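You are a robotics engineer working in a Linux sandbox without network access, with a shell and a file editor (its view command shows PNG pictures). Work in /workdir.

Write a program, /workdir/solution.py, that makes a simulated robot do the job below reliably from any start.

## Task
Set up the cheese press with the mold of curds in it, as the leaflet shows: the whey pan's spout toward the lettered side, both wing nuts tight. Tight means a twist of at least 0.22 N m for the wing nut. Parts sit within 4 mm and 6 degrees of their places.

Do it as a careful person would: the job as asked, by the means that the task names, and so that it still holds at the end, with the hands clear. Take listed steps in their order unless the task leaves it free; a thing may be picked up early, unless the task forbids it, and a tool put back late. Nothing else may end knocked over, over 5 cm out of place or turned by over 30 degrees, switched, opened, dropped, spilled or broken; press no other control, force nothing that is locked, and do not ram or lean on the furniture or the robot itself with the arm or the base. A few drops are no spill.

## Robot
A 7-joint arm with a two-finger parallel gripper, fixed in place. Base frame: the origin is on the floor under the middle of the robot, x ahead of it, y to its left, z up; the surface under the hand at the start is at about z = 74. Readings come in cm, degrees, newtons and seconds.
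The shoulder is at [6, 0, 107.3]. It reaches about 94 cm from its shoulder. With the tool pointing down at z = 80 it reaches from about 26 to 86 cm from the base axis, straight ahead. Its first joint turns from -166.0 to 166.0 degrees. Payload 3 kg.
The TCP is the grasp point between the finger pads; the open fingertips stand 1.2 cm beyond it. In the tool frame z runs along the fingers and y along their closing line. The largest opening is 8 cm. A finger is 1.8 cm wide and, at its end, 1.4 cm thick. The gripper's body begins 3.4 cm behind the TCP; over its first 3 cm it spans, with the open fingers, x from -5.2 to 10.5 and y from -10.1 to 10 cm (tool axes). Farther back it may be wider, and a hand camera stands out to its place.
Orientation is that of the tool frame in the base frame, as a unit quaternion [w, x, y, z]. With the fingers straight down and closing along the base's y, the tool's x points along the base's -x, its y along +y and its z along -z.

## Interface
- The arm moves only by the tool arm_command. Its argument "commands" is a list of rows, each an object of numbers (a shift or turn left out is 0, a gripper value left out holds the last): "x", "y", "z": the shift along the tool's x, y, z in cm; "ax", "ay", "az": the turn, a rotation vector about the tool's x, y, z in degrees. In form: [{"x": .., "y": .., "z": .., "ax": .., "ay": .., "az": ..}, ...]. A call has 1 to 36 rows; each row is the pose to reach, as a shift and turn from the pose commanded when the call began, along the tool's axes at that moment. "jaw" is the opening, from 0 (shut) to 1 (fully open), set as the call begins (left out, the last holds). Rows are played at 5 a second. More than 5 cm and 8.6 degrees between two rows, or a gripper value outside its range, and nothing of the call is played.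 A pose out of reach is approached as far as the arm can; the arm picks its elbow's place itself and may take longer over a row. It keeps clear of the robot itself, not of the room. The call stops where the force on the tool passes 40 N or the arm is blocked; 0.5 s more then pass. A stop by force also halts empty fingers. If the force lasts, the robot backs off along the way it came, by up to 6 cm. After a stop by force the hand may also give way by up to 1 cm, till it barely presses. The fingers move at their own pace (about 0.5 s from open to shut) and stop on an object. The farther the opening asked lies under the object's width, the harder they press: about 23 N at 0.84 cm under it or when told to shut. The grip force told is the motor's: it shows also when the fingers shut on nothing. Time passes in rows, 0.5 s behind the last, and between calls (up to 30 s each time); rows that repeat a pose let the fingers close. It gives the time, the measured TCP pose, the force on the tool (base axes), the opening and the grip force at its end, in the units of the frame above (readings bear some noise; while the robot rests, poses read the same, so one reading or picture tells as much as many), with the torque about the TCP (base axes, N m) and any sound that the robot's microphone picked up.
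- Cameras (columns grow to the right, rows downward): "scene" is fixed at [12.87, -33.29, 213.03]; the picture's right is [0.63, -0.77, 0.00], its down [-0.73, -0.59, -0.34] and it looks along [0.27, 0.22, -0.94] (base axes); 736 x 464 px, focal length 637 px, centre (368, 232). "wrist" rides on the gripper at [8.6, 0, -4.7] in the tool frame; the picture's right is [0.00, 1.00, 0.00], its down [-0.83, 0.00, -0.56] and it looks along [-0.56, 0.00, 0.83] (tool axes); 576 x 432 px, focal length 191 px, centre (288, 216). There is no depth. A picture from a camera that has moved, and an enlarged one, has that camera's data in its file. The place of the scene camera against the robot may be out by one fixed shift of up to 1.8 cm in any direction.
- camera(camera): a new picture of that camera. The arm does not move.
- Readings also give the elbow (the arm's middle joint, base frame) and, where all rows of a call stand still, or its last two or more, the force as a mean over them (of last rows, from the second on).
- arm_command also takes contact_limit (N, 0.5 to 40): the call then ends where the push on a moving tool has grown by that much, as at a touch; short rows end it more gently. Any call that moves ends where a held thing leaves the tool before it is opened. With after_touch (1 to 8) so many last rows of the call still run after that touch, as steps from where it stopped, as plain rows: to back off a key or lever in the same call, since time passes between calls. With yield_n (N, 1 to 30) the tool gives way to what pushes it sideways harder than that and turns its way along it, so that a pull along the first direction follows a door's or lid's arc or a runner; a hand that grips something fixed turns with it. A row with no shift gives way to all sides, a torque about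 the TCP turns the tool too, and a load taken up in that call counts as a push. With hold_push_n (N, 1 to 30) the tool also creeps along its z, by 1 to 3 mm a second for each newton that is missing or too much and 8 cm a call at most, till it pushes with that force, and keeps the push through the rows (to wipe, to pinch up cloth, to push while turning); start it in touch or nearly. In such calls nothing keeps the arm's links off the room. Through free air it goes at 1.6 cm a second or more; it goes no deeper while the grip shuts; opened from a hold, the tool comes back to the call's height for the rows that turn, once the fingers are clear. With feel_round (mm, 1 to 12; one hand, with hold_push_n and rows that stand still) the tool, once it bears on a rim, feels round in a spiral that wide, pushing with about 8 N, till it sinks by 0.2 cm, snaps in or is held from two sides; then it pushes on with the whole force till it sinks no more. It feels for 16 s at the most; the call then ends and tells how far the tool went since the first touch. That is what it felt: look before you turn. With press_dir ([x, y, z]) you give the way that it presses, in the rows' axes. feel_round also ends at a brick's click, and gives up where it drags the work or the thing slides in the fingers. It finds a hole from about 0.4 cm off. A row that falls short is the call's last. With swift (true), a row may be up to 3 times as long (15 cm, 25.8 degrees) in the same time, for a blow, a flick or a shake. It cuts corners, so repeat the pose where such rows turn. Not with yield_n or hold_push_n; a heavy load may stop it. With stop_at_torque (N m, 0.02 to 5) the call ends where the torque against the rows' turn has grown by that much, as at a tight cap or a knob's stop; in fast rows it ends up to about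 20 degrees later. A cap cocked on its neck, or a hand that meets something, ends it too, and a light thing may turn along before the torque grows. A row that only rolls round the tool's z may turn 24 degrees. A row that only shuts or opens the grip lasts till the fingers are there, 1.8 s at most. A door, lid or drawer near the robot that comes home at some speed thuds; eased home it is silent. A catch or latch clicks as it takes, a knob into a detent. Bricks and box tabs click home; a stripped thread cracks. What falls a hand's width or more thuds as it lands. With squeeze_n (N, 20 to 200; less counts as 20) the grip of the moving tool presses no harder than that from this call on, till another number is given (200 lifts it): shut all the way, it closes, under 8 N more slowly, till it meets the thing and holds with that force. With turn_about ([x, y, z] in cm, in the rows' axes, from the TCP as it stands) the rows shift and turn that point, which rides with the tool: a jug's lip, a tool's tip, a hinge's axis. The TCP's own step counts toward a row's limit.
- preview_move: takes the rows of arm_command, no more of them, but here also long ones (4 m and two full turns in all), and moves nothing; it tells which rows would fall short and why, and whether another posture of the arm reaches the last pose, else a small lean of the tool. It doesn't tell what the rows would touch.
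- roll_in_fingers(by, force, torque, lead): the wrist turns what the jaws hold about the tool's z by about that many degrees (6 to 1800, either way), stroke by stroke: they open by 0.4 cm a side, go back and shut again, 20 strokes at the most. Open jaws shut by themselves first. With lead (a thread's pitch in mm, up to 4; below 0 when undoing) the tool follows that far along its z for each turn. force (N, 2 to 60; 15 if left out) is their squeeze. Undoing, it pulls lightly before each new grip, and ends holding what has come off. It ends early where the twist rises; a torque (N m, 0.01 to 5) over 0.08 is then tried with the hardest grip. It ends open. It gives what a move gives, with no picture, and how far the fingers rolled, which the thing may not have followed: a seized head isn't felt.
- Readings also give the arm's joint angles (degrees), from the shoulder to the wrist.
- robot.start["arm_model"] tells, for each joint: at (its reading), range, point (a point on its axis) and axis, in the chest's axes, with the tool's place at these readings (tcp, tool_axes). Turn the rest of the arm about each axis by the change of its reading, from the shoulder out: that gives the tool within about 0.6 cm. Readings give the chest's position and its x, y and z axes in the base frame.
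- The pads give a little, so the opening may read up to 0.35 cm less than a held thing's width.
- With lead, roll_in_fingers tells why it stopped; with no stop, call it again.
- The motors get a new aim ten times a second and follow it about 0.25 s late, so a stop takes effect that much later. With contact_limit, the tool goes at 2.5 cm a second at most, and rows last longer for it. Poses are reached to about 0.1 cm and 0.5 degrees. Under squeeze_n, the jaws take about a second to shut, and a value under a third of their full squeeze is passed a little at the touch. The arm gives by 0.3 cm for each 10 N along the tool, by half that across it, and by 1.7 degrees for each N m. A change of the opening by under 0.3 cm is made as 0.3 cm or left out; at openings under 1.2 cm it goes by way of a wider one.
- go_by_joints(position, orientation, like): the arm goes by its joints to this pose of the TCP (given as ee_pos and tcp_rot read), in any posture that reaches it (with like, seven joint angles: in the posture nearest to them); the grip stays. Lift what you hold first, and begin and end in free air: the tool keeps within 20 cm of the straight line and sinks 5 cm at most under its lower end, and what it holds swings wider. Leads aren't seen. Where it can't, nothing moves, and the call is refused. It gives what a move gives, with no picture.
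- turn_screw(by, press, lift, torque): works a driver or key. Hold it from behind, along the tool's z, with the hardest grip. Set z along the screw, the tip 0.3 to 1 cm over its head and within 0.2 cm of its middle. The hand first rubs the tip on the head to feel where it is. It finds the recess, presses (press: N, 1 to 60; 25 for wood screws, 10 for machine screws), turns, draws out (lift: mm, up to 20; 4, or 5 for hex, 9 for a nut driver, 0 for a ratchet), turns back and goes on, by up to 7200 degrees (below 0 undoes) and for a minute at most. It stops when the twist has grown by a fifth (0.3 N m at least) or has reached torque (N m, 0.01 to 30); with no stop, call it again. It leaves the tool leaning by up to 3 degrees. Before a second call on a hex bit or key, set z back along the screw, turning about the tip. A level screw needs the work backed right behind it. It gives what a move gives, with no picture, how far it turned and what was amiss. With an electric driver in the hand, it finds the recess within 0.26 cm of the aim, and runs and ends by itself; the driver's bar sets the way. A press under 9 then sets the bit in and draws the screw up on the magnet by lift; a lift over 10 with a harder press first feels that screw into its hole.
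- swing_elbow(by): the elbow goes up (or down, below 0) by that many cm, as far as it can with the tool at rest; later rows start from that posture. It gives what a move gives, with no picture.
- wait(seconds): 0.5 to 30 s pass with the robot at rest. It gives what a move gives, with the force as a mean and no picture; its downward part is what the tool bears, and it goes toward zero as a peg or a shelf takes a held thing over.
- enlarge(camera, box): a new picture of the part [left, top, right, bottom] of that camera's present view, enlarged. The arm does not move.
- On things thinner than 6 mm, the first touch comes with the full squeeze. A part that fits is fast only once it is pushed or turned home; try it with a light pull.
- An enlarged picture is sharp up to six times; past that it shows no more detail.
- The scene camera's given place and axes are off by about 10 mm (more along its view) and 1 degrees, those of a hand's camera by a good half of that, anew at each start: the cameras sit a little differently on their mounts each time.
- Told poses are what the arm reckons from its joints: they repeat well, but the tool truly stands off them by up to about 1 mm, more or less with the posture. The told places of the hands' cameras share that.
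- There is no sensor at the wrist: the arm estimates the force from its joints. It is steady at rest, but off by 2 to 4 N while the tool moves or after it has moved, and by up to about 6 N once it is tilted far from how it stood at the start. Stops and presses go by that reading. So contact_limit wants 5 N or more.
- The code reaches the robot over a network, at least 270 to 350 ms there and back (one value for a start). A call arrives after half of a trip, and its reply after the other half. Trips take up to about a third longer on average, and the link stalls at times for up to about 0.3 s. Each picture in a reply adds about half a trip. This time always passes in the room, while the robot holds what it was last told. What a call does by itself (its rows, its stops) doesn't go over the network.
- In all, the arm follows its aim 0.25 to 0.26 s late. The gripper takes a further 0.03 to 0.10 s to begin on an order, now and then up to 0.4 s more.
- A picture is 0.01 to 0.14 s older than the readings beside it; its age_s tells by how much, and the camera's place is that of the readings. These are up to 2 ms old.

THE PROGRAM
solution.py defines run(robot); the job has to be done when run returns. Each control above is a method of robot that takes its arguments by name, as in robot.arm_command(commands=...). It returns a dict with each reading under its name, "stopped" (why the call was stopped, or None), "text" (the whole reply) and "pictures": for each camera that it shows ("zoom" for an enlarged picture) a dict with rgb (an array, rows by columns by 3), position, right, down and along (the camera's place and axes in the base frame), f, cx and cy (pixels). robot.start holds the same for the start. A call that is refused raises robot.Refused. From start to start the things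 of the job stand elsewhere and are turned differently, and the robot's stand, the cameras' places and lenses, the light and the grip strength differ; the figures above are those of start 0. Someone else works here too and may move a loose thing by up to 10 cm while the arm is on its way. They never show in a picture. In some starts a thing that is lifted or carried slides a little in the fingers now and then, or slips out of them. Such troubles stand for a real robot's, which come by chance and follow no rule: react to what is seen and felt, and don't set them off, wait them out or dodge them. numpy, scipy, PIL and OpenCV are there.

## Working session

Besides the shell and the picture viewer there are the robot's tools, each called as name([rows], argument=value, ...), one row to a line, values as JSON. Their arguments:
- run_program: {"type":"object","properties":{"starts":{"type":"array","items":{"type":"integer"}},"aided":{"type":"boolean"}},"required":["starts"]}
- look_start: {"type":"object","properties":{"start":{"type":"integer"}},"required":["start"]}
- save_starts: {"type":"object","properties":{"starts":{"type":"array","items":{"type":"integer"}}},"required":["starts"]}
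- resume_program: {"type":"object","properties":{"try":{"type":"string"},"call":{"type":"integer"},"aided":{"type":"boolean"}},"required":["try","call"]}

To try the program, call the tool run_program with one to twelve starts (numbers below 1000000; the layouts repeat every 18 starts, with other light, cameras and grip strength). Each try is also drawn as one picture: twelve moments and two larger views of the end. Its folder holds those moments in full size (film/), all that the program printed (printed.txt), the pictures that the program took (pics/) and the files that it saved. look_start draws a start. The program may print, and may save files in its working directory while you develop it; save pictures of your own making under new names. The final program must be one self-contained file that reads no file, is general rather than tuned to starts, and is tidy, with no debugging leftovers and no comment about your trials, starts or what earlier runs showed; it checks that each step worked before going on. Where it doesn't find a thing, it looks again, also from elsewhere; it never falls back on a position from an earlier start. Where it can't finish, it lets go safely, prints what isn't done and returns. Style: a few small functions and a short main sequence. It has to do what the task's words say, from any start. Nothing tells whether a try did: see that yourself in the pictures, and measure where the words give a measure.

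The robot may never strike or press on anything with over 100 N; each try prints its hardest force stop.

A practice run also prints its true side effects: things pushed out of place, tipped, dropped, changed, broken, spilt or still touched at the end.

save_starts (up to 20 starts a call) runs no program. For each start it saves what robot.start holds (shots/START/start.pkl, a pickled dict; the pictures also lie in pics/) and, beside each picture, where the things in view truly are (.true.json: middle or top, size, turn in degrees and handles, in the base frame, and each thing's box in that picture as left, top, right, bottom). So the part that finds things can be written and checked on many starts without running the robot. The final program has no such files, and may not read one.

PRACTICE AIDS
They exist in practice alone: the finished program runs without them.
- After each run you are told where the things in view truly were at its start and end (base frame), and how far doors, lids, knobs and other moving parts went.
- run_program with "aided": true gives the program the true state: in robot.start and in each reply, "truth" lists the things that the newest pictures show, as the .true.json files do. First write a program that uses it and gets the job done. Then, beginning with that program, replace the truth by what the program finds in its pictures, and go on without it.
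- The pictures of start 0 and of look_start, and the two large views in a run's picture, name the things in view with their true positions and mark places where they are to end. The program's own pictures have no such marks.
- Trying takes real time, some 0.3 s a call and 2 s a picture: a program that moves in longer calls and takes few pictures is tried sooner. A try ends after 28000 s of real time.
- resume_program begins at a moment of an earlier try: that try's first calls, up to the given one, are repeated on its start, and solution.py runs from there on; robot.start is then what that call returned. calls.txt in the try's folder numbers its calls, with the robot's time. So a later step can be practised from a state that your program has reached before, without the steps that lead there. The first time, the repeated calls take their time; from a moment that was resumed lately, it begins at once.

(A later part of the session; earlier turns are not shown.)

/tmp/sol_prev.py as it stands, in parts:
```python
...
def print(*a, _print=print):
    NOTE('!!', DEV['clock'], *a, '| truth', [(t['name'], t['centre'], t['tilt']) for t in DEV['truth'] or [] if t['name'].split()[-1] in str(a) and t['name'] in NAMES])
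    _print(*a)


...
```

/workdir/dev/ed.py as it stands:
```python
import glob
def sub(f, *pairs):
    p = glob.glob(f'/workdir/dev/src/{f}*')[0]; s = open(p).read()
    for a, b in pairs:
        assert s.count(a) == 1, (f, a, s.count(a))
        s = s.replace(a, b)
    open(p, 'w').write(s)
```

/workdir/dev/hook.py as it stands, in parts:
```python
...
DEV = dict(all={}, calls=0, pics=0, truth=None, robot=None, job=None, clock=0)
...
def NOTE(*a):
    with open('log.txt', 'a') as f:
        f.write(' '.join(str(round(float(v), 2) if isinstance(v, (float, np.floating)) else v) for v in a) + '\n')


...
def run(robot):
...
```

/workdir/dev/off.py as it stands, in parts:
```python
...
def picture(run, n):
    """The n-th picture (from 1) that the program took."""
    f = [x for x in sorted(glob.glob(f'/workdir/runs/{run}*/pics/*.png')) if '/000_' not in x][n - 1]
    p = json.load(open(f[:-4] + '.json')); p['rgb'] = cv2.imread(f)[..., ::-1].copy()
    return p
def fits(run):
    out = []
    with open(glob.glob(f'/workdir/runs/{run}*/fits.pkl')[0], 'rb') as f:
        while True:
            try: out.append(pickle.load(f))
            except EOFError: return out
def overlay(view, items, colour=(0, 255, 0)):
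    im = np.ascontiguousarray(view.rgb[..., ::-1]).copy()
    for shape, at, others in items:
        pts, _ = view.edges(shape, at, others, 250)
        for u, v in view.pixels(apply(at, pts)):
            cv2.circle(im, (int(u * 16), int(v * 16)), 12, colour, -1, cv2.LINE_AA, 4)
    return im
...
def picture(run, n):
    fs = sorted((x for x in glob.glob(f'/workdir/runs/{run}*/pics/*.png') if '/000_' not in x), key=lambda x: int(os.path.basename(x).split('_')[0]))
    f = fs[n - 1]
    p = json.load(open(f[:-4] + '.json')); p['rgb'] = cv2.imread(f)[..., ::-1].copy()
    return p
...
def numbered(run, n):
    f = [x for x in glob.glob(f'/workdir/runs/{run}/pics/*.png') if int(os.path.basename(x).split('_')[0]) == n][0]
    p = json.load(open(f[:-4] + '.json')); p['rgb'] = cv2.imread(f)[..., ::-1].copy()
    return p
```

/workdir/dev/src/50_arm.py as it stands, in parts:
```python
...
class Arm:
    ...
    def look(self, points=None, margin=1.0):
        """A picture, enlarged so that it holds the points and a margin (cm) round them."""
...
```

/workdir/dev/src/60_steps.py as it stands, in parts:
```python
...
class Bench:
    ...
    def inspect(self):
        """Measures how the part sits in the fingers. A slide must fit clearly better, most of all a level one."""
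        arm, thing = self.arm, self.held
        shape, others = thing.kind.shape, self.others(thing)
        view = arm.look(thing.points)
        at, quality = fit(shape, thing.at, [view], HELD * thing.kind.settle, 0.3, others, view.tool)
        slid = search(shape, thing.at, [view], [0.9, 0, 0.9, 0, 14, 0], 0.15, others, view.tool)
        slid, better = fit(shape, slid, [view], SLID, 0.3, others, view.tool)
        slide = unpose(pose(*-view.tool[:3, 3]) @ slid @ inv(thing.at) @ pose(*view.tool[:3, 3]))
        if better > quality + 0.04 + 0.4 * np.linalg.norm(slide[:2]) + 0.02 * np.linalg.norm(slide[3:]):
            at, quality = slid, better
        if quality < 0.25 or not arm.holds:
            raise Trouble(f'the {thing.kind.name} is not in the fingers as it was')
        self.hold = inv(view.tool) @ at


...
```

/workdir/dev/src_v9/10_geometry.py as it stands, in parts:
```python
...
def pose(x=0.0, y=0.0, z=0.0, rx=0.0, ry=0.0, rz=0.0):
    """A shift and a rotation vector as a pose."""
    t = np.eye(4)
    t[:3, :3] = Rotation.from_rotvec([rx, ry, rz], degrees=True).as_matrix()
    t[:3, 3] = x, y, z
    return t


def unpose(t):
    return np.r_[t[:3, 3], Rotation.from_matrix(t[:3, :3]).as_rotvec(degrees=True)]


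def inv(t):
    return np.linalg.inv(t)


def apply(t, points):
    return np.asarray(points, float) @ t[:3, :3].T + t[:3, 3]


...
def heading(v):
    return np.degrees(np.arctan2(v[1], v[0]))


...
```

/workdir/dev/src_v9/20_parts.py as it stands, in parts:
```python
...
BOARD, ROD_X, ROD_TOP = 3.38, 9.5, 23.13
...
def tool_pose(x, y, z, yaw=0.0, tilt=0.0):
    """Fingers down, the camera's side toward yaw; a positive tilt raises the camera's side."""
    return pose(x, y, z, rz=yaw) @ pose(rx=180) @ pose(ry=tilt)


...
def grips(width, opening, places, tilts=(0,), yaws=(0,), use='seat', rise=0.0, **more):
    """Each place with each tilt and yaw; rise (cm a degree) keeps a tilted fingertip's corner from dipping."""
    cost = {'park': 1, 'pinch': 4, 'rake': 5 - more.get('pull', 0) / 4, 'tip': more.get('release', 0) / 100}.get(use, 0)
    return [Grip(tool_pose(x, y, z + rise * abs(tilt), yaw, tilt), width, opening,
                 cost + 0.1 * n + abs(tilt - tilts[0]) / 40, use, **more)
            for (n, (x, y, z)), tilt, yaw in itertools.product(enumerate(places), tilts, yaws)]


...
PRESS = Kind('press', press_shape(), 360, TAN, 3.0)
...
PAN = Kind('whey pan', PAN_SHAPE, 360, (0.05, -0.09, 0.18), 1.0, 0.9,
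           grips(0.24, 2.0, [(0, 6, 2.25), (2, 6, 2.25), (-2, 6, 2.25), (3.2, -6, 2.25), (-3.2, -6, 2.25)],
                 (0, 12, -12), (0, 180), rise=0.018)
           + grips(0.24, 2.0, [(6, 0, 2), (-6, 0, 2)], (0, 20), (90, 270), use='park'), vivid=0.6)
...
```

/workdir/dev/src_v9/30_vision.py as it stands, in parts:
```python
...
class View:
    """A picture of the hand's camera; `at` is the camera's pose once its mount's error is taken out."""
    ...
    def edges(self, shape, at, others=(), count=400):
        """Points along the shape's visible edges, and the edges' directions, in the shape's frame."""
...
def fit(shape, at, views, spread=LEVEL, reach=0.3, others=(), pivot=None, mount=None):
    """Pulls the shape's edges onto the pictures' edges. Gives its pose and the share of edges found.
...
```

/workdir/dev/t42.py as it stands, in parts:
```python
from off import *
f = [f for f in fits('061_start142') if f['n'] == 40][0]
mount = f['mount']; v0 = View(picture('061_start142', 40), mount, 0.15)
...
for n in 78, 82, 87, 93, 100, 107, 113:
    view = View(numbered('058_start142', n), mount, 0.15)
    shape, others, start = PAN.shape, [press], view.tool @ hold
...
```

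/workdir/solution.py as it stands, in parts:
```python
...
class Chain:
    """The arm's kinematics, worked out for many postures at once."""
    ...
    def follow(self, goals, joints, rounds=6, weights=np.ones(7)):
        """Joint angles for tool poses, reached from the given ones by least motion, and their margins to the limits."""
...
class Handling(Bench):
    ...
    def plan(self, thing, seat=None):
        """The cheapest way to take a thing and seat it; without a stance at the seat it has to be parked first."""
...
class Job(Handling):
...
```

View /workdir/dev/a.png

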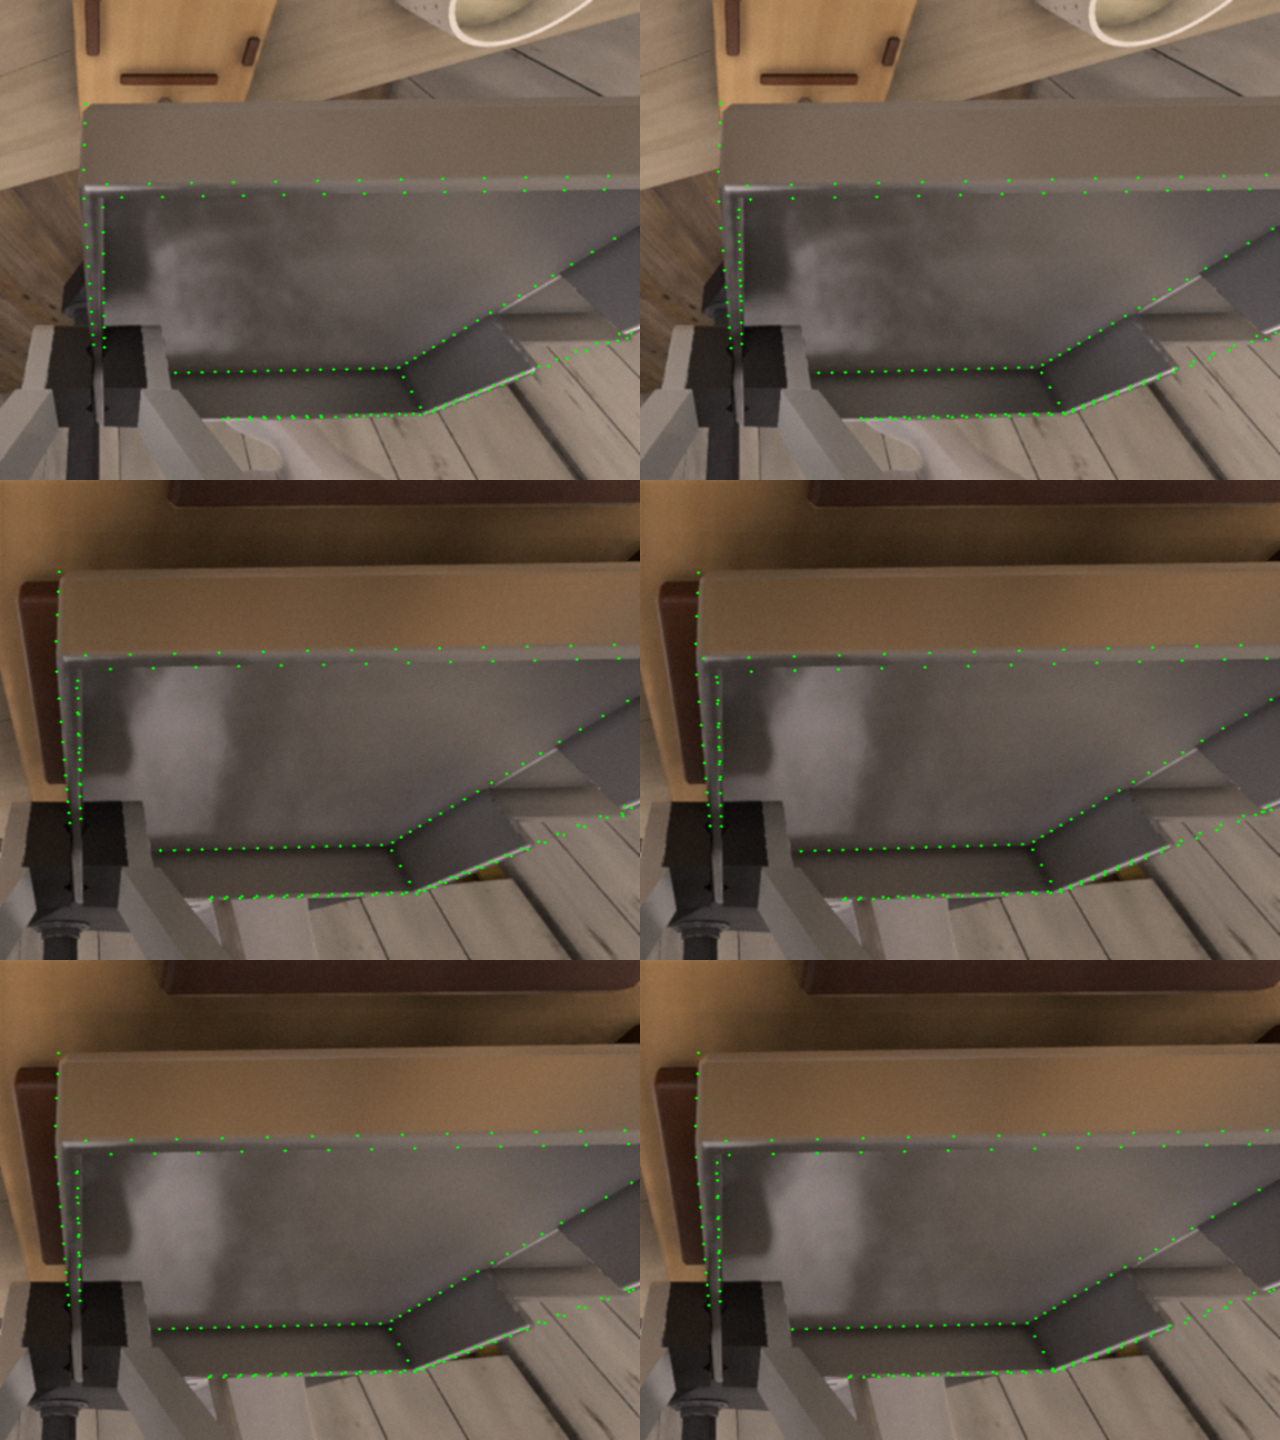

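```bash
cd /workdir/dev && grep -n "cheese press q" ../runs/061_start142/log.txt | sed -n '7,12p' | cut -c1-200; cat > t43.py <<'EOF'
from off import *
f = [f for f in fits('061_start142') if f['n'] == 40][0]
mount = f['mount']; v0 = View(picture('061_start142', 40), mount, 0.15)
hold = inv(v0.tool) @ f['at']
at = [f for f in fits('061_start142') if f['n'] == 30][-1]['at']
ims = []
for n in 83, 86, 92, 99, 106, 112, 119:
    view = View(numbered('058_start142', n), mount, 0.15 if n < 119 else 2.0)
    others = [(PAN.shape, view.tool @ hold)] if n < 119 else [(PAN.shape, at @ pose(z=BOARD))]
    k = len(view.edges(PRESS.shape, at, others)[0])
    new, q = fit(PRESS.shape, at, [view], [0.1, 0.1, 0, 0, 0, 0.4], 0.25, others)
    print(n, k, round(q, 2), new[:2, 3], round(heading(new[:2, 0]), 1), 'local move', unpose(inv(at) @ new))
    if n in (83, 86, 112, 119): ims.append(cv2.resize(overlay(view, [(PRESS.shape, new, others)]), (720, 540), interpolation=cv2.INTER_CUBIC))
    if q > 0.5 and k >= 80: at = new
cv2.imwrite('a.png', np.vstack([np.hstack(ims[i:i + 2]) for i in range(0, 4, 2)]))
EOF
python3 t43.py
```

```text
65: fit p42 cheese press q 0.89 at [42.   34.11 74.  ] tilt 0.0 moved [ 0.01 -0.    0.    0.    0.   -0.07] err [0.19 0.04 0.  ] -0.0 true tilt 0
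68: fit p43 cheese press q 0.89 at [42.02 34.02 74.  ] tilt 0.0 moved [-0.02 -0.09  0.    0.    0.    0.09] err [ 0.21 -0.06  0.  ] 0.0 true tilt 0
76: fit p45 cheese press q 0.77 at [42.02 34.04 74.  ] tilt 0.0 moved [0.01 0.02 0.   0.   0.   0.05] err [ 0.21 -0.04  0.  ] 0.1 true tilt 0
100: fit p51 cheese press q 0.88 at [41.98 34.08 74.  ] tilt 0.0 moved [-0.02  0.06  0.    0.    0.   -0.12] err [0.17 0.01 0.  ] -0.0 true tilt 0
103: fit p52 cheese press q 0.82 at [41.99 34.07 74.  ] tilt 0.0 moved [ 0.   -0.02  0.    0.    0.    0.11] err [ 0.18 -0.01  0.  ] 0.1 true tilt 0
111: fit p54 cheese press q 0.85 at [41.98 34.09 74.  ] tilt 0.0 moved [ 0.01  0.03  0.    0.    0.   -0.04] err [0.18 0.02 0.  ] 0.1 true tilt 0
83 335 0.89 [42.01 34.13] 24.9 local move [ 0.03  0.01  0.    0.    0.   -0.1 ]
86 120 0.92 [42.02 34.03] 25.1 local move [-0.03 -0.1   0.    0.    0.    0.14]
92 120 0.84 [42.04 34.04] 25.1 local move [0.02 0.   0.   0.   0.   0.05]
99 121 0.85 [42.01 34.03] 25.1 local move [-0.02  0.01  0.    0.    0.   -0.04]
106 121 0.86 [42.05 34.02] 25.1 local move [ 0.02 -0.02  0.    0.    0.   -0.01]
112 124 0.83 [42.05 34.03] 25.2 local move [0.01 0.   0.   0.   0.   0.08]
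119 210 0.75 [42.02 34.03] 25.1 local move [-0.02  0.01  0.    0.    0.   -0.07]
```

View /workdir/dev/a.png

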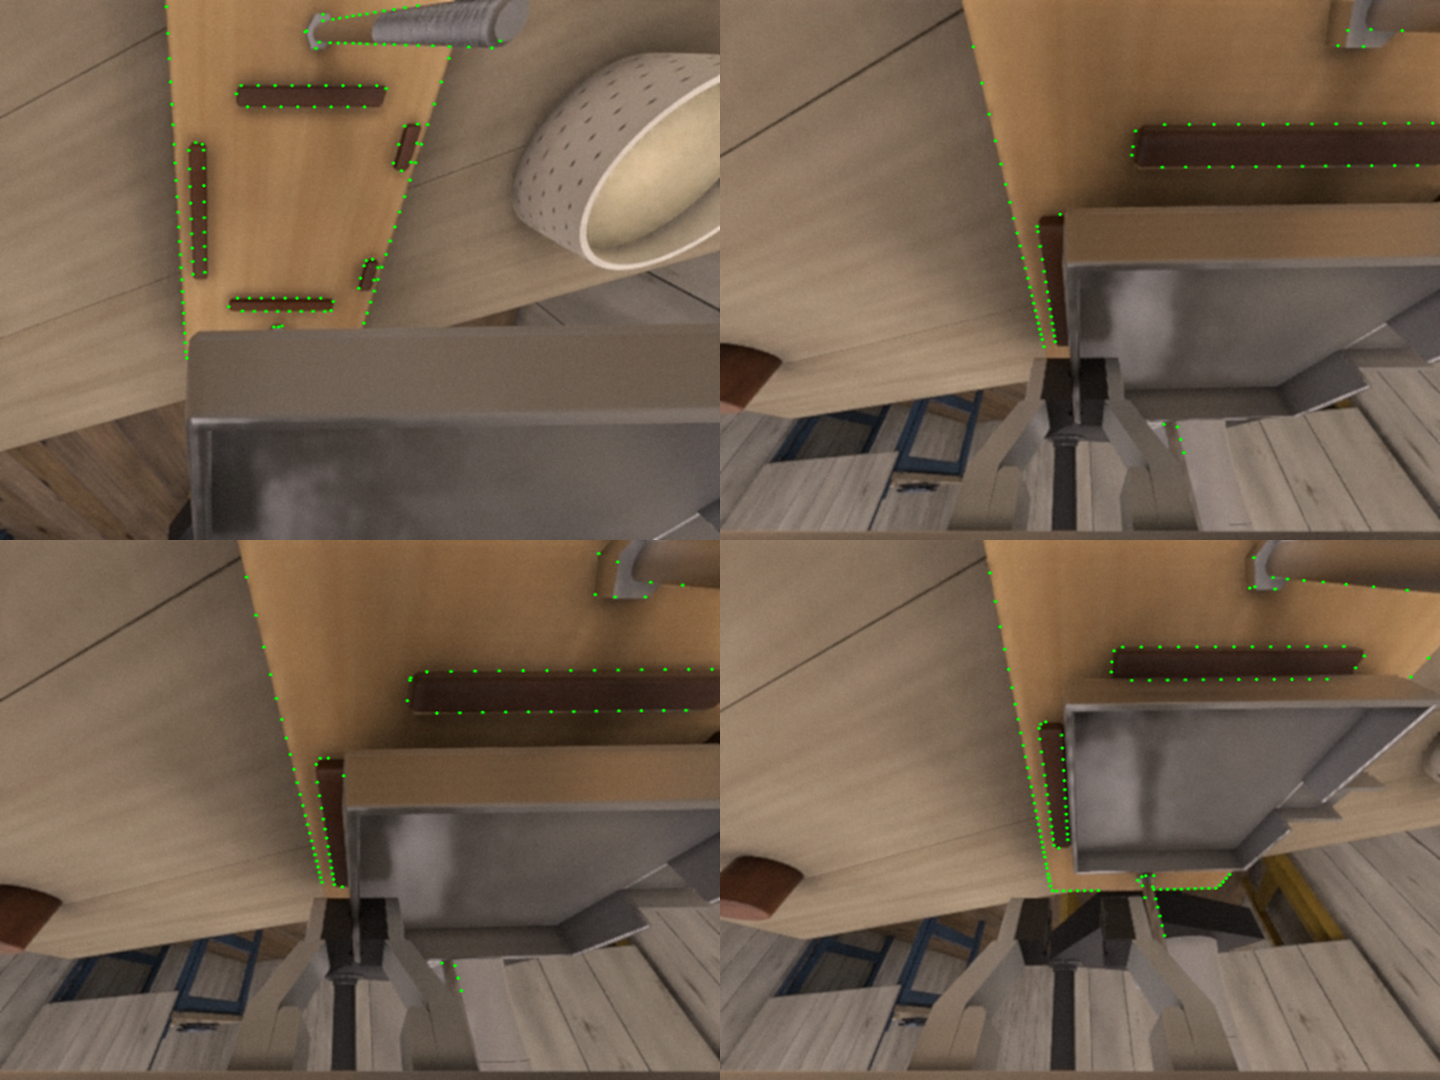

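```bash
cd /workdir/dev && cat > t44.py <<'EOF'
from off import *
f = [f for f in fits('061_start142') if f['n'] == 40][0]
mount = f['mount']; v0 = View(picture('061_start142', 40), mount, 0.15)
hold = inv(v0.tool) @ f['at']
print('061 hold', unpose(hold @ PAN.grips[4].at))
seat = pose(42.03, 34.04, 74 + BOARD + 2.4, rz=25.1)
ims = []
for n, nxt in (82, 87), (87, 93), (93, 100), (100, 107), (107, 113):
    view, later = (View(numbered('058_start142', k), mount, 0.15) for k in (n, nxt))
    believed = inv(later.tool) @ seat
    print(n, 'believed against grip (tool frame)', unpose(believed @ PAN.grips[4].at), 'tool tilt', unpose(inv(tool_pose(0, 0, 0, 25.1)) @ later.tool)[3:])
    if n in (82, 107): ims.append(cv2.resize(overlay(view, [(PAN.shape, view.tool @ believed, ())]), (720, 540)))
cv2.imwrite('a.png', np.hstack(ims))
EOF
python3 t44.py; sed -n 55,78p ../runs/061_start142/log.txt | cut -c1-200
```

```text
061 hold [-0.04 -0.04  0.01  1.18 -0.03 -0.22]
82 believed against grip (tool frame) [-0.07  0.26 -0.02  1.27  0.5   0.05] tool tilt [ -1.26 -12.5   -0.18]
87 believed against grip (tool frame) [-0.17  0.26 -0.    1.38  0.1   0.01] tool tilt [ -1.38 -12.1   -0.15]
93 believed against grip (tool frame) [-0.18  0.23  0.01  1.43  0.36  0.03] tool tilt [ -1.42 -12.36  -0.18]
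100 believed against grip (tool frame) [-0.19  0.19  0.02  1.58  0.   -0.  ] tool tilt [ -1.58 -12.    -0.16]
107 believed against grip (tool frame) [-0.26  0.18  0.06  1.5   0.71  0.04] tool tilt [ -1.49 -12.71  -0.2 ]
   #63 117s arm 7 [ 0.7  -0.05  3.4   0.15  0.24 -0.32] {'contact_limit': 12} -> [31.06 51.46 78.96] F [ 1.6 -0.3  0.9] M [0.03 0.15 0.06] w 2.0 0.1 -68  
   #64 119s arm 6 [ 0.52 -0.    2.45 -0.    0.   -0.  ] {'contact_limit': 8} -> [31.1  51.37 76.44] F [0.4 0.3 0.7] M [-0.23  0.1   0.11] w 2.0 0.0 -68  
   #65 120s arm 2 [0. 0. 0. 0. 0. 0.] {'jaw': 0.0, 'squeeze_n': 200} -> [31.08 51.38 76.45] F [0.4 0.4 0.7] M [-0.28  0.08  0.1 ] w 0.25 39.1 -68  
   #66 122s arm 3 [-0.62  0.   -2.93 -0.    0.   -0.  ]  -> [31.07 51.44 79.44] F [ 1.4 -0.1 -1.4] M [-0.07  0.08  0.08] w 0.25 39.5 -67  
 fit p40 whey pan q 0.69 at [25.68 49.3  76.88] tilt 1.05 moved [-0.03 -0.01  0.02  0.97  0.13 -0.44] err [ 0.15 -0.02  0.18] -0.2 true tilt 1
 fit p40 whey pan q 0.71 at [25.6  49.39 76.8 ] tilt 0.66 moved [ 0.    0.01 -0.13  0.48 -0.17 -0.78] err [0.07 0.07 0.1 ] 0.2 true tilt 1
   #68 125s arm 10 [ -5.38   0.07 -25.69   0.    -0.     0.  ]  -> [ 31.03  51.45 105.68] F [ 0.3  0.8 -1.5] M [-0.09 -0.03  0.14] w 0.26 39.2 [ 58   1   4 121  12  50 -57]  
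   #69 131s arm 24 [ 13.84  -3.24  -2.93 -19.13   0.   -91.2 ]  -> [ 39.3   39.52 105.7 ] F [ 0.6  1.  -1. ] M [-0.22  0.15  0.22] w 0.26 38.9 [  49    2    0  116    5   73 -158]  
 fit p41 whey pan q 0.63 at [ 41.88  34.18 103.13] tilt 1.27 moved [-0.   -0.02 -0.01  0.12  0.03  0.24] err [ 0.17 -0.01  0.23] -0.3 true tilt 1
 fit p41 whey pan q 0.64 at [ 41.89  34.19 103.14] tilt 1.32 moved [ 0.01 -0.02 -0.03  0.19  0.07  0.27] err [ 0.18 -0.    0.24] -0.3 true tilt 1
 fit p42 cheese press q 0.89 at [42.   34.11 74.  ] tilt 0.0 moved [ 0.01 -0.    0.    0.    0.   -0.07] err [0.19 0.04 0.  ] -0.0 true tilt 0
> put 
   #72 142s arm 36 [ 4.99 -0.04 22.96 -1.28 -0.01  0.05] {'contact_limit': 12} -> [39.39 39.59 82.16] F [ 1.4  0.2 -1.8] M [0.02 0.25 0.13] w 0.26 38.9 [  51   24   -2  125    7   43 -161]  
 fit p43 cheese press q 0.89 at [42.02 34.02 74.  ] tilt 0.0 moved [-0.02 -0.09  0.    0.    0.    0.09] err [ 0.21 -0.06  0.  ] 0.0 true tilt 0
 fit p44 whey pan q 0.72 at [41.99 34.23 79.72] tilt 0.46 moved [-0.01 -0.02 -0.01  0.02 -0.1  -0.09] err [0.19 0.03 0.12] -0.1 true tilt 0
 fit p44 whey pan q 0.74 at [41.98 34.22 79.72] tilt 0.41 moved [-0.03 -0.02  0.01 -0.03 -0.11 -0.11] err [0.18 0.03 0.12] -0.1 true tilt 0
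   #75 145s arm 3 [ 0.13  0.16  0.99 -0.47 -0.11 -0.08] {'contact_limit': 12} -> [39.39 39.34 81.2 ] F [ 1.   0.2 -0.6] M [ 0.02 -0.04  0.08] w 0.26 39.1 -161  
   #76 147s arm 5 [ 0.35 -0.05  1.66 -0.   -0.   -0.  ] {'contact_limit': 7} -> [39.47 39.39 79.86] F [1.4 0.2 1. ] M [-0.16  0.25  0.06] w 0.26 39.3 -162 stopped in row 5: TOUCH; the commanded pose n
seat whey pan 0.09
   #77 148s arm 2 [0. 0. 0. 0. 0. 0.] {'jaw': 0.25} -> [39.46 39.39 79.86] F [1.3 0.2 0.5] M [-0.21  0.11  0.07] w 1.96 0.0 -162  
   #78 150s arm 4 [-1.03  0.16 -4.89 -0.   -0.   -0.  ]  -> [39.45 39.41 84.89] F [0.1 1.1 0.4] M [-0.24 -0.01  0.1 ] w 1.96 0.0 -161  
 fit p45 cheese press q 0.77 at [42.02 34.04 74.  ] tilt 0.0 moved [0.01 0.02 0.   0.   0.   0.05] err [ 0.21 -0.04  0.  ] 0.1 true tilt 0
 fit p46 whey pan q 0.6 at [42.08 34.04 77.38] tilt 0.0 moved [-0.04 -0.    0.    0.    0.    0.26] err [ 0.2  -0.04 -0.02] -0.3 true tilt 0
== checkpoint put1 call 80 clock 149.9 real 147
```

View /workdir/dev/a.png

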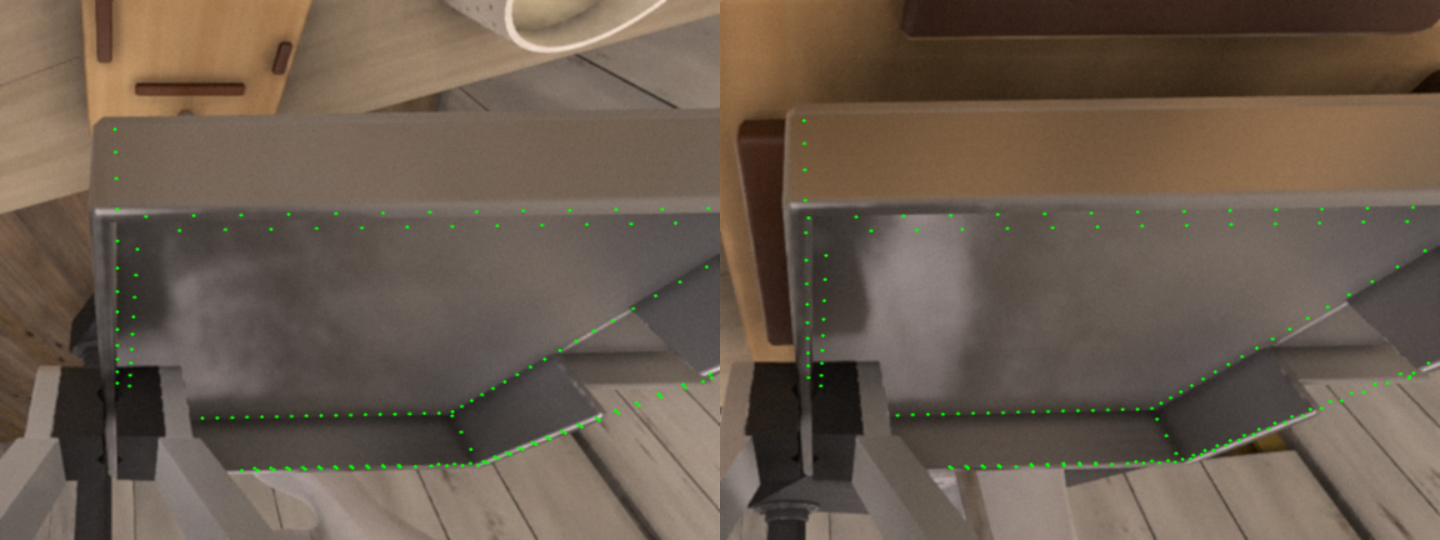

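```bash
cd /workdir/dev && cat > replay.py <<'EOF'
"""replay.py run checkpoint last_picture : feeds a try's pictures to that try's program; moves are taken as reached."""
import sys, os, glob, json, pickle, re
run_name, cp, last = sys.argv[1], sys.argv[2], int(sys.argv[3])
src = open(f'/workdir/runs/{run_name}/solution.py').read() if len(sys.argv) < 5 else ''.join(open(f).read() for f in sorted(glob.glob('/workdir/dev/src/*.py')))
os.makedirs('/tmp/replay', exist_ok=True); os.chdir('/tmp/replay'); os.system('rm -f /tmp/replay/*')
exec(src.split('# ====')[0] + open('/workdir/dev/hook.py').read())
class Stop(BaseException): pass
class Fake:
    class Refused(Exception): pass
    def __init__(self):
        fs = sorted(glob.glob(f'/workdir/runs/{run_name}/pics/*.png'), key=lambda x: int(os.path.basename(x).split('_')[0]))
        self.files = [f for f in fs if '/000_' not in f]
        first = self.load([f for f in fs if '000_wrist' in f][0])
        model = pickle.load(open(cp, 'rb'))['start']
        self.chain, self.w, self.at = Chain(model), 8.0, View(first, np.eye(4), 8).tool
        self.j = np.array(model['arm_model']['at'], float)
        self.start = {**self.read(), **model, 'pictures': {'wrist': first}}
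    def load(self, f):
        p = json.load(open(f[:-4] + '.json')); p['rgb'] = cv2.imread(f)[..., ::-1].copy(); return p
    def read(self):
        x, y, z, w = Rotation.from_matrix(self.at[:3, :3]).as_quat()
        return dict(ee_pos=list(self.at[:3, 3]), tcp_rot=[w, x, y, z], stopped=None, grip_width=self.w, finger_force=30, moment=[0, 0, 0], contact_force=[0, 0, 0],
                    clock=0, text='', **{'joint angles': list(self.j)})
    def picture(self):
        f = self.files.pop(0); n = int(os.path.basename(f).split('_')[0])
        if n > last: raise Stop
        p = self.load(f); tool = View(p, np.eye(4), 8).tool
        NOTE('  picture', n, 'tool off the aim by', unpose(inv(self.at) @ tool)); self.at = tool
        return dict(pictures={'wrist': p, 'zoom': dict(p)})
    def camera(self, camera): return self.picture()
    def enlarge(self, camera, box): return self.picture()
    def arm_command(self, commands, jaw=None, **k):
        begin = self.at
        for c in commands:
            self.at = begin @ pose(*c.values()); self.j = self.chain.follow(self.at[None], self.j[None], 3)[0][0]
        if jaw is not None: self.w = 8 * jaw or DEV['want']
        return self.read()
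    def go_by_joints(self, position, orientation, like):
        self.j = np.array(like); self.at = pose(*position); self.at[:3, :3] = Rotation.from_quat(np.roll(orientation, -1)).as_matrix(); return self.read()
_grasp = Job.grasp
def grasp(self, plan): DEV['want'] = plan.grip.width; _grasp(self, plan)
Job.grasp = grasp
_inspect = Job.inspect
def inspect(self): _inspect(self); NOTE('  hold', unpose(inv(self.hold)))
Job.inspect = inspect
main = _run
try: run(Fake())
except Stop: pass
EOF
time python3 replay.py 058_start142 /workdir/runs/061_start142/cp_put1.pkl 87; grep -v "^   #" /tmp/replay/log.txt | tail -42 | cut -c1-200
```

```text
> find_parts 
 SURVEY 2
 FIND leaflet  [86.29 34.1 ] -44 err 99.0
 FIND whey pan  [25.6  49.33] -69 err 99.0
 FIND mold  [54.47 15.42] 0 err 99.0
 FIND pressure bar  [44.11 75.92] 140 err 99.0
 FIND top bar  [40.87 64.98] 132 err 99.0
 FIND follower disc  [68.28  0.44] 0 err 99.0
 FIND pusher block  [13.46 63.38] 0 err 99.0
 FIND wing nut  [65.96 24.69] 108 err 99.0
 FIND wing nut  [70.37 14.92] 55 err 99.0
 FIND spring  [54.42 49.87] 0 err 99.0
 FIND spring  [62.5   8.24] 0 err 99.0
 SURVEY 3
== checkpoint find_parts0 call 54 clock 0 real 24
> reach whey pan g4 seat cost 0.8 sw 0
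  picture 68 tool off the aim by [-0.    0.05 -0.02 -0.08 -0.39 -0.03]
 fit p37 whey pan q 0.68 at [25.65 49.37 74.  ] tilt 0.0 moved [-0.01 -0.03  0.    0.    0.    0.11]
  picture 69 tool off the aim by [ 0.  0.  0.  0. -0. -0.]
 fit p38 other q 0.75 at [25.72 49.36 74.  ] tilt 0.0 moved [ 0.03  0.06 -0.    0.   -0.    0.02]
 fit p38 other q 0.07 at [25.68 49.38 74.  ] tilt 0.0 moved [ 0.03 -0.   -0.    0.    0.    0.01]
 fit p38 other q 0.0 at [25.65 49.36 74.  ] tilt 0.0 moved [-0.  0. -0.  0.  0. -0.]
 fit p38 other q 0.0 at [25.65 49.37 74.  ] tilt 0.0 moved [-0.  0.  0. -0. -0.  0.]
  picture 72 tool off the aim by [ 0.15 -0.07 -0.04  0.05  0.38  0.05]
 fit p39 whey pan q 0.78 at [25.6  49.27 74.  ] tilt 0.0 moved [-0.03  0.02 -0.    0.    0.    0.12]
  picture 78 tool off the aim by [-0.02 -0.   -0.02  0.21 -0.27  0.12]
 fit p40 whey pan q 0.63 at [25.62 49.31 76.92] tilt 0.84 moved [-0.01  0.01 -0.    0.82 -0.22 -0.02]
 fit p40 whey pan q 0.68 at [25.6  49.35 76.92] tilt 1.05 moved [ 0.11  0.01 -0.15  0.9  -0.02 -0.02]
  hold [ -0.01   6.01   2.49 178.38  -0.12 -18.82]
  picture 82 tool off the aim by [ 0.13 -0.17 -0.02 -0.25  0.06 -0.24]
 fit p41 whey pan q 0.57 at [ 41.95  34.08 103.04] tilt 1.15 moved [-0.04  0.05 -0.01  0.52  0.18  0.1 ]
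 fit p41 whey pan q 0.59 at [ 42.11  34.17 103.04] tilt 1.29 moved [ 0.15  0.05 -0.22  0.69  0.29  0.15]
  hold [  0.16   6.23   2.46 177.63   0.53 -18.93]
  picture 83 tool off the aim by [ 0.   -0.01 -0.   -0.    0.    0.02]
 fit p42 cheese press q 0.88 at [42.01 34.13 74.  ] tilt 0.0 moved [ 0.03  0.01  0.    0.    0.   -0.09]
> put 
  picture 86 tool off the aim by [-0.12  0.06  0.05  0.09 -0.34  0.04]
 fit p43 cheese press q 0.77 at [42.03 34.03 74.  ] tilt 0.0 moved [-0.02 -0.1   0.    0.    0.    0.13]
  picture 87 tool off the aim by [ 0.  0. -0. -0. -0. -0.]
 fit p44 whey pan q 0.6 at [41.89 33.99 79.73] tilt 0.5 moved [-0.04  0.02  0.01  0.13 -0.09 -0.27]
 fit p44 whey pan q 0.62 at [42.06 34.11 79.75] tilt 0.93 moved [ 0.05  0.   -0.09  0.38  0.06  0.01]
  hold [  0.2    6.26   2.45 177.49   0.14 -18.77]
real	0m26.934s
user	0m27.062s
sys	0m0.329s
```

```bash
cd /workdir/dev && python3 - <<'EOF'
from ed import sub
sub('60',
('''        shape, others = thing.kind.shape, self.others(thing)
        view = arm.look(thing.points)
''', '''        view = arm.look(apply(arm.at @ self.hold, thing.kind.shape.points))
        shape, others, thing.at = thing.kind.shape, self.others(thing), view.tool @ self.hold
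'''))
EOF
python3 replay.py 058_start142 /workdir/runs/061_start142/cp_put1.pkl 87 new; grep "hold" /tmp/replay/log.txt
python3 replay.py 058_start136 /workdir/runs/061_start136/cp_put1.pkl 420; grep -v "^   #\|picture" /tmp/replay/log.txt | tail -n +20 | cut -c1-170 | grep -v "other q\|hold" | tail -90
```

```text
  hold [  0.01   6.01   2.47 178.28  -0.04 -18.22]
  hold [ -0.05   6.01   2.44 177.89   0.2  -18.47]
  hold [ -0.07   5.96   2.41 177.8   -0.17 -18.6 ]
Again: the follower disc is not where it was.
Again: the follower disc is not where it was.
Again: the follower disc is not where it was.
Again: the pressure bar is not in the fingers as it was.
Again: the pressure bar is not where it was.
 fit p181 follower disc q 0.12 at [60.6   3.12 84.55] tilt 0.0 moved [-0.04 -0.01  0.    0.    0.   -0.  ]
 fit p181 follower disc q 0.1 at [60.52  3.21 85.95] tilt 0.0 moved [-0.01 -0.11  0.    0.    0.   -0.  ]
 fit p181 follower disc q 0.18 at [59.04  1.   83.15] tilt 0.0 moved [-0.18 -0.1   0.    0.    0.   -0.  ]
 fit p181 follower disc q 0.18 at [58.9   0.92 84.55] tilt 0.0 moved [-0.06  0.04  0.    0.    0.   -0.  ]
 fit p181 follower disc q 0.15 at [58.8   0.65 85.95] tilt 0.0 moved [ 0.06  0.02  0.    0.    0.   -0.  ]
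 fit p181 follower disc q 0.15 at [57.05  0.51 83.15] tilt 0.0 moved [-0.   -0.02  0.    0.    0.   -0.  ]
 fit p181 follower disc q 0.14 at [57.27  0.82 84.55] tilt 0.0 moved [ 0.06  0.02  0.    0.    0.   -0.  ]
 fit p181 follower disc q 0.14 at [57.55  1.03 85.95] tilt 0.0 moved [ 0.04 -0.02  0.    0.    0.   -0.  ]
 fit p181 follower disc q 0.14 at [59.67  0.83 83.15] tilt 0.0 moved [-0.18 -0.28  0.    0.    0.   -0.  ]
 fit p181 follower disc q 0.12 at [59.88  0.65 84.55] tilt 0.0 moved [-0.07 -0.02  0.    0.    0.   -0.  ]
 fit p181 follower disc q 0.13 at [59.72  0.46 85.95] tilt 0.0 moved [-0.09 -0.13  0.    0.    0.   -0.  ]
 fit p181 follower disc q 0.54 at [59.1   1.94 84.77] tilt 3.41 moved [ 0.   -0.   -0.18  1.41 -1.98  0.  ]
 fit p181 follower disc q 0.55 at [59.1   1.94 84.77] tilt 3.42 moved [-0.   -0.01 -0.16  1.42 -0.72 -0.  ]
 fit p181 follower disc q 0.55 at [59.1   1.94 84.77] tilt 3.42 moved [-0.03 -0.12 -0.15 -1.38 -0.72 -0.  ]
 fit p181 follower disc q 0.54 at [59.1   1.93 84.78] tilt 3.44 moved [ 0.15 -0.16 -0.14 -3.39 -6.33 -0.  ]
 SURVEY 16
 fit p202 follower disc q 0.89 at [ 75.71 -41.54  74.  ] tilt 0.0 moved [0.02 0.   0.   0.   0.   0.  ]
 fit p202 follower disc q 0.35 at [ 75.28 -41.31  75.1 ] tilt 0.0 moved [-0.02 -0.02  0.    0.    0.    0.  ]
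 fit p202 follower disc q 0.25 at [ 74.56 -41.23  76.2 ] tilt 0.0 moved [ 0.01 -0.    0.    0.    0.    0.  ]
 fit p202 follower disc q 0.12 at [ 75.31 -40.54  74.  ] tilt 0.0 moved [-0.02  0.23  0.    0.    0.    0.  ]
 fit p202 follower disc q 0.26 at [ 75.29 -41.    75.1 ] tilt 0.0 moved [-0.04  0.68  0.    0.    0.    0.  ]
 fit p202 follower disc q 0.18 at [ 74.99 -40.49  76.2 ] tilt 0.0 moved [0.04 0.27 0.   0.   0.   0.  ]
 fit p202 follower disc q 0.17 at [ 75.33 -42.17  74.  ] tilt 0.0 moved [ 0.05 -0.37  0.    0.    0.    0.  ]
 fit p202 follower disc q 0.13 at [ 74.95 -42.16  75.1 ] tilt 0.0 moved [ 0.08 -0.28  0.    0.    0.    0.  ]
 fit p202 follower disc q 0.11 at [ 74.3 -42.2  76.2] tilt 0.0 moved [ 0.01 -0.08  0.    0.    0.    0.  ]
 fit p202 follower disc q 0.08 at [ 79.45 -41.83  74.  ] tilt 0.0 moved [-0.01  0.09  0.    0.    0.    0.  ]
 fit p202 follower disc q 0.09 at [ 78.61 -40.01  75.1 ] tilt 0.0 moved [-0.02 -0.17  0.    0.    0.    0.  ]
 fit p202 follower disc q 0.07 at [ 78.11 -39.92  76.2 ] tilt 0.0 moved [-0.03 -0.12  0.    0.    0.    0.  ]
 fit p202 follower disc q 0.1 at [ 79.46 -41.38  74.  ] tilt 0.0 moved [ 0.01 -0.03  0.    0.    0.    0.  ]
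 fit p202 follower disc q 0.08 at [ 78.53 -39.88  75.1 ] tilt 0.0 moved [-0.08  0.04  0.    0.    0.    0.  ]
 fit p202 follower disc q 0.08 at [ 77.81 -39.49  76.2 ] tilt 0.0 moved [ 0.03 -0.15  0.    0.    0.    0.  ]
 fit p202 follower disc q 0.05 at [ 76.67 -44.16  74.  ] tilt 0.0 moved [-0.07  0.    0.    0.    0.    0.  ]
 fit p202 follower disc q 0.05 at [ 76.41 -43.64  75.1 ] tilt 0.0 moved [ 0.06 -0.01  0.    0.    0.    0.  ]
 fit p202 follower disc q 0.06 at [ 77.78 -43.1   76.2 ] tilt 0.0 moved [-0.01 -0.11  0.    0.    0.    0.  ]
 fit p202 follower disc q 0.18 at [ 74.88 -41.51  74.  ] tilt 0.0 moved [-0.26  0.01  0.    0.    0.    0.  ]
 fit p202 follower disc q 0.27 at [ 74.99 -41.23  75.1 ] tilt 0.0 moved [-0.29 -0.02  0.    0.    0.    0.  ]
 fit p202 follower disc q 0.26 at [ 74.56 -41.23  76.2 ] tilt 0.0 moved [0.04 0.   0.   0.   0.   0.  ]
 fit p202 follower disc q 0.11 at [ 75.31 -38.46  74.  ] tilt 0.0 moved [0.03 0.03 0.   0.   0.   0.  ]
 fit p202 follower disc q 0.12 at [ 74.95 -40.48  75.1 ] tilt 0.0 moved [-0.06  0.27  0.    0.    0.    0.  ]
 fit p202 follower disc q 0.2 at [ 74.92 -40.6   76.2 ] tilt 0.0 moved [-0.06  0.39  0.    0.    0.    0.  ]
 fit p202 follower disc q 0.09 at [ 74.58 -42.18  74.  ] tilt 0.0 moved [-0.14 -0.17  0.    0.    0.    0.  ]
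 fit p202 follower disc q 0.11 at [ 74.47 -42.26  75.1 ] tilt 0.0 moved [-0.06 -0.06  0.    0.    0.    0.  ]
 fit p202 follower disc q 0.11 at [ 74.3 -42.2  76.2] tilt 0.0 moved [ 0.04 -0.08  0.    0.    0.    0.  ]
 fit p202 follower disc q 0.88 at [ 75.71 -41.54  73.95] tilt 0.44 moved [-0.01  0.   -0.05 -0.2  -0.39 -0.  ]
 fit p202 follower disc q 0.89 at [ 75.71 -41.54  73.95] tilt 0.44 moved [-0.02  0.12 -0.1   1.8   0.4   0.  ]
 fit p202 follower disc q 0.88 at [ 75.71 -41.54  73.95] tilt 0.44 moved [-0.03  0.11 -0.14  1.8  -0.39  0.  ]
 fit p202 follower disc q 0.89 at [ 75.71 -41.54  73.95] tilt 0.44 moved [-0.   -0.13 -0.14 -2.98 -1.2  -0.  ]
> reach follower disc g1 seat cost 1.6 sw 0
 fit p209 follower disc q 0.89 at [ 75.7  -41.55  73.95] tilt 0.44 moved [ 0.01 -0.01  0.    0.    0.    0.  ]
 fit p210 follower disc q 0.57 at [ 75.77 -41.62  73.95] tilt 0.44 moved [-0.01  0.02  0.    0.   -0.    0.  ]
 fit p211 follower disc q 0.71 at [ 75.76 -41.55  76.79] tilt 0.24 moved [-0.1  -0.02  0.15  0.1   0.19  0.03]
 fit p211 follower disc q 0.71 at [ 75.75 -41.55  76.78] tilt 0.3 moved [ 0.04 -0.02  0.01  0.09 -1.43  0.07]
 fit p212 follower disc q 0.68 at [ 59.17   2.01 102.92] tilt 0.49 moved [-0.03  0.04  0.11  0.08  0.05  0.01]
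 fit p212 follower disc q 0.67 at [ 59.17   2.02 102.91] tilt 0.41 moved [-0.04  0.04  0.12  0.06 -1.59  0.09]
 fit p213 cheese press q 0.83 at [59.11  1.96 74.  ] tilt 0.0 moved [-0.03 -0.04  0.    0.    0.    0.13]
> put 
 fit p214 cheese press q 0.82 at [59.17  1.93 74.  ] tilt 0.0 moved [ 0.02  0.06  0.    0.    0.   -0.08]
 fit p215 follower disc q 0.69 at [59.06  1.97 87.41] tilt 0.17 moved [-0.    0.01  0.02  0.08  0.04  0.05]
 fit p215 follower disc q 0.69 at [59.07  1.97 87.41] tilt 0.15 moved [-0.    0.01  0.02  0.07  0.03  0.16]
 fit p216 cheese press q 0.84 at [59.15  1.92 74.  ] tilt 0.0 moved [ 0.02 -0.02  0.    0.    0.   -0.02]
 fit p217 follower disc q 0.72 at [59.12  1.83 83.15] tilt 0.0 moved [-0.01  0.04  0.    0.    0.   -0.  ]
== checkpoint put3 call 335 clock 0 real 102
> reach pusher block g6 seat cost 1.8 sw 0
 fit p218 pusher block q 0.98 at [88.08 28.16 74.  ] tilt 0.0 moved [-0.   -0.02  0.    0.    0.   -0.  ]
 fit p219 pusher block q 1.0 at [88.13 28.17 74.  ] tilt 0.0 moved [ 0.06  0.01  0.    0.    0.   -0.  ]
 fit p220 pusher block q 0.94 at [88.11 28.14 76.9 ] tilt 0.18 moved [-0.1   0.02  0.04 -0.1   0.13 -0.09]
 fit p220 pusher block q 0.99 at [88.1  28.   76.84] tilt 3.06 moved [ 0.11 -0.04 -0.12 -1.1   4.2  -2.97]
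 fit p221 pusher block q 0.89 at [ 59.09   1.84 103.03] tilt 0.14 moved [-0.02 -0.02 -0.05 -0.02 -0.05  0.  ]
 fit p221 pusher block q 0.88 at [ 59.08   1.84 103.03] tilt 0.18 moved [ 0.13 -0.02 -0.05 -0.03 -0.12 -0.02]
 fit p222 cheese press q 0.8 at [59.14  1.86 74.  ] tilt 0.0 moved [ 0.06  0.    0.    0.    0.   -0.  ]
> put 
 fit p223 cheese press q 0.96 at [59.3   1.87 74.  ] tilt 0.0 moved [-0.05  0.15  0.    0.    0.    0.1 ]
 fit p224 pusher block q 0.93 at [59.15  1.73 88.03] tilt 0.17 moved [-0.   -0.    0.   -0.02  0.03 -0.01]
 fit p224 pusher block q 0.93 at [59.13  1.73 88.02] tilt 0.23 moved [ 0.11 -0.   -0.17 -0.   10.18 -0.05]
 fit p225 cheese press q 0.93 at [59.28  1.89 74.  ] tilt 0.0 moved [-0.02 -0.03  0.    0.    0.   -0.02]
 fit p226 pusher block q 0.86 at [59.21  1.88 84.63] tilt 0.0 moved [ 0.01 -0.02  0.    0.    0.    0.  ]
== checkpoint put4 call 362 clock 0 real 104
> reach pressure bar g1 seat cost 0.7 sw 0
 fit p227 pressure bar q 1.0 at [71.06 40.48 74.  ] tilt 0.0 moved [-0.02 -0.01 -0.    0.    0.    0.12]
 fit p228 pressure bar q 0.91 at [71.05 40.52 74.  ] tilt 0.0 moved [-0.06  0.01 -0.    0.    0.   -0.01]
 fit p229 pressure bar q 0.01 at [70.99 40.54 77.  ] tilt 0.13 moved [ 0.   -0.   -0.    0.11  0.06  0.03]
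 fit p229 pressure bar q 0.02 at [70.87 44.81 76.44] tilt 8.0 moved [-0.   -0.    0.01  0.11 -0.06 -0.37]
!! 0 Again: the pressure bar is not in the fingers as it was. | truth []
> recover 
> park
> reach pressure bar g0 seat cost 0.1 sw 0
 fit p230 pressure bar q 0.0 at [ 61.61 -33.37  74.  ] tilt 0.0 moved [ 0.  0.  0.  0. -0.  0.]
!! 0 Again: the pressure bar is not where it was. | truth []
> recover 
> seek pressure bar
```

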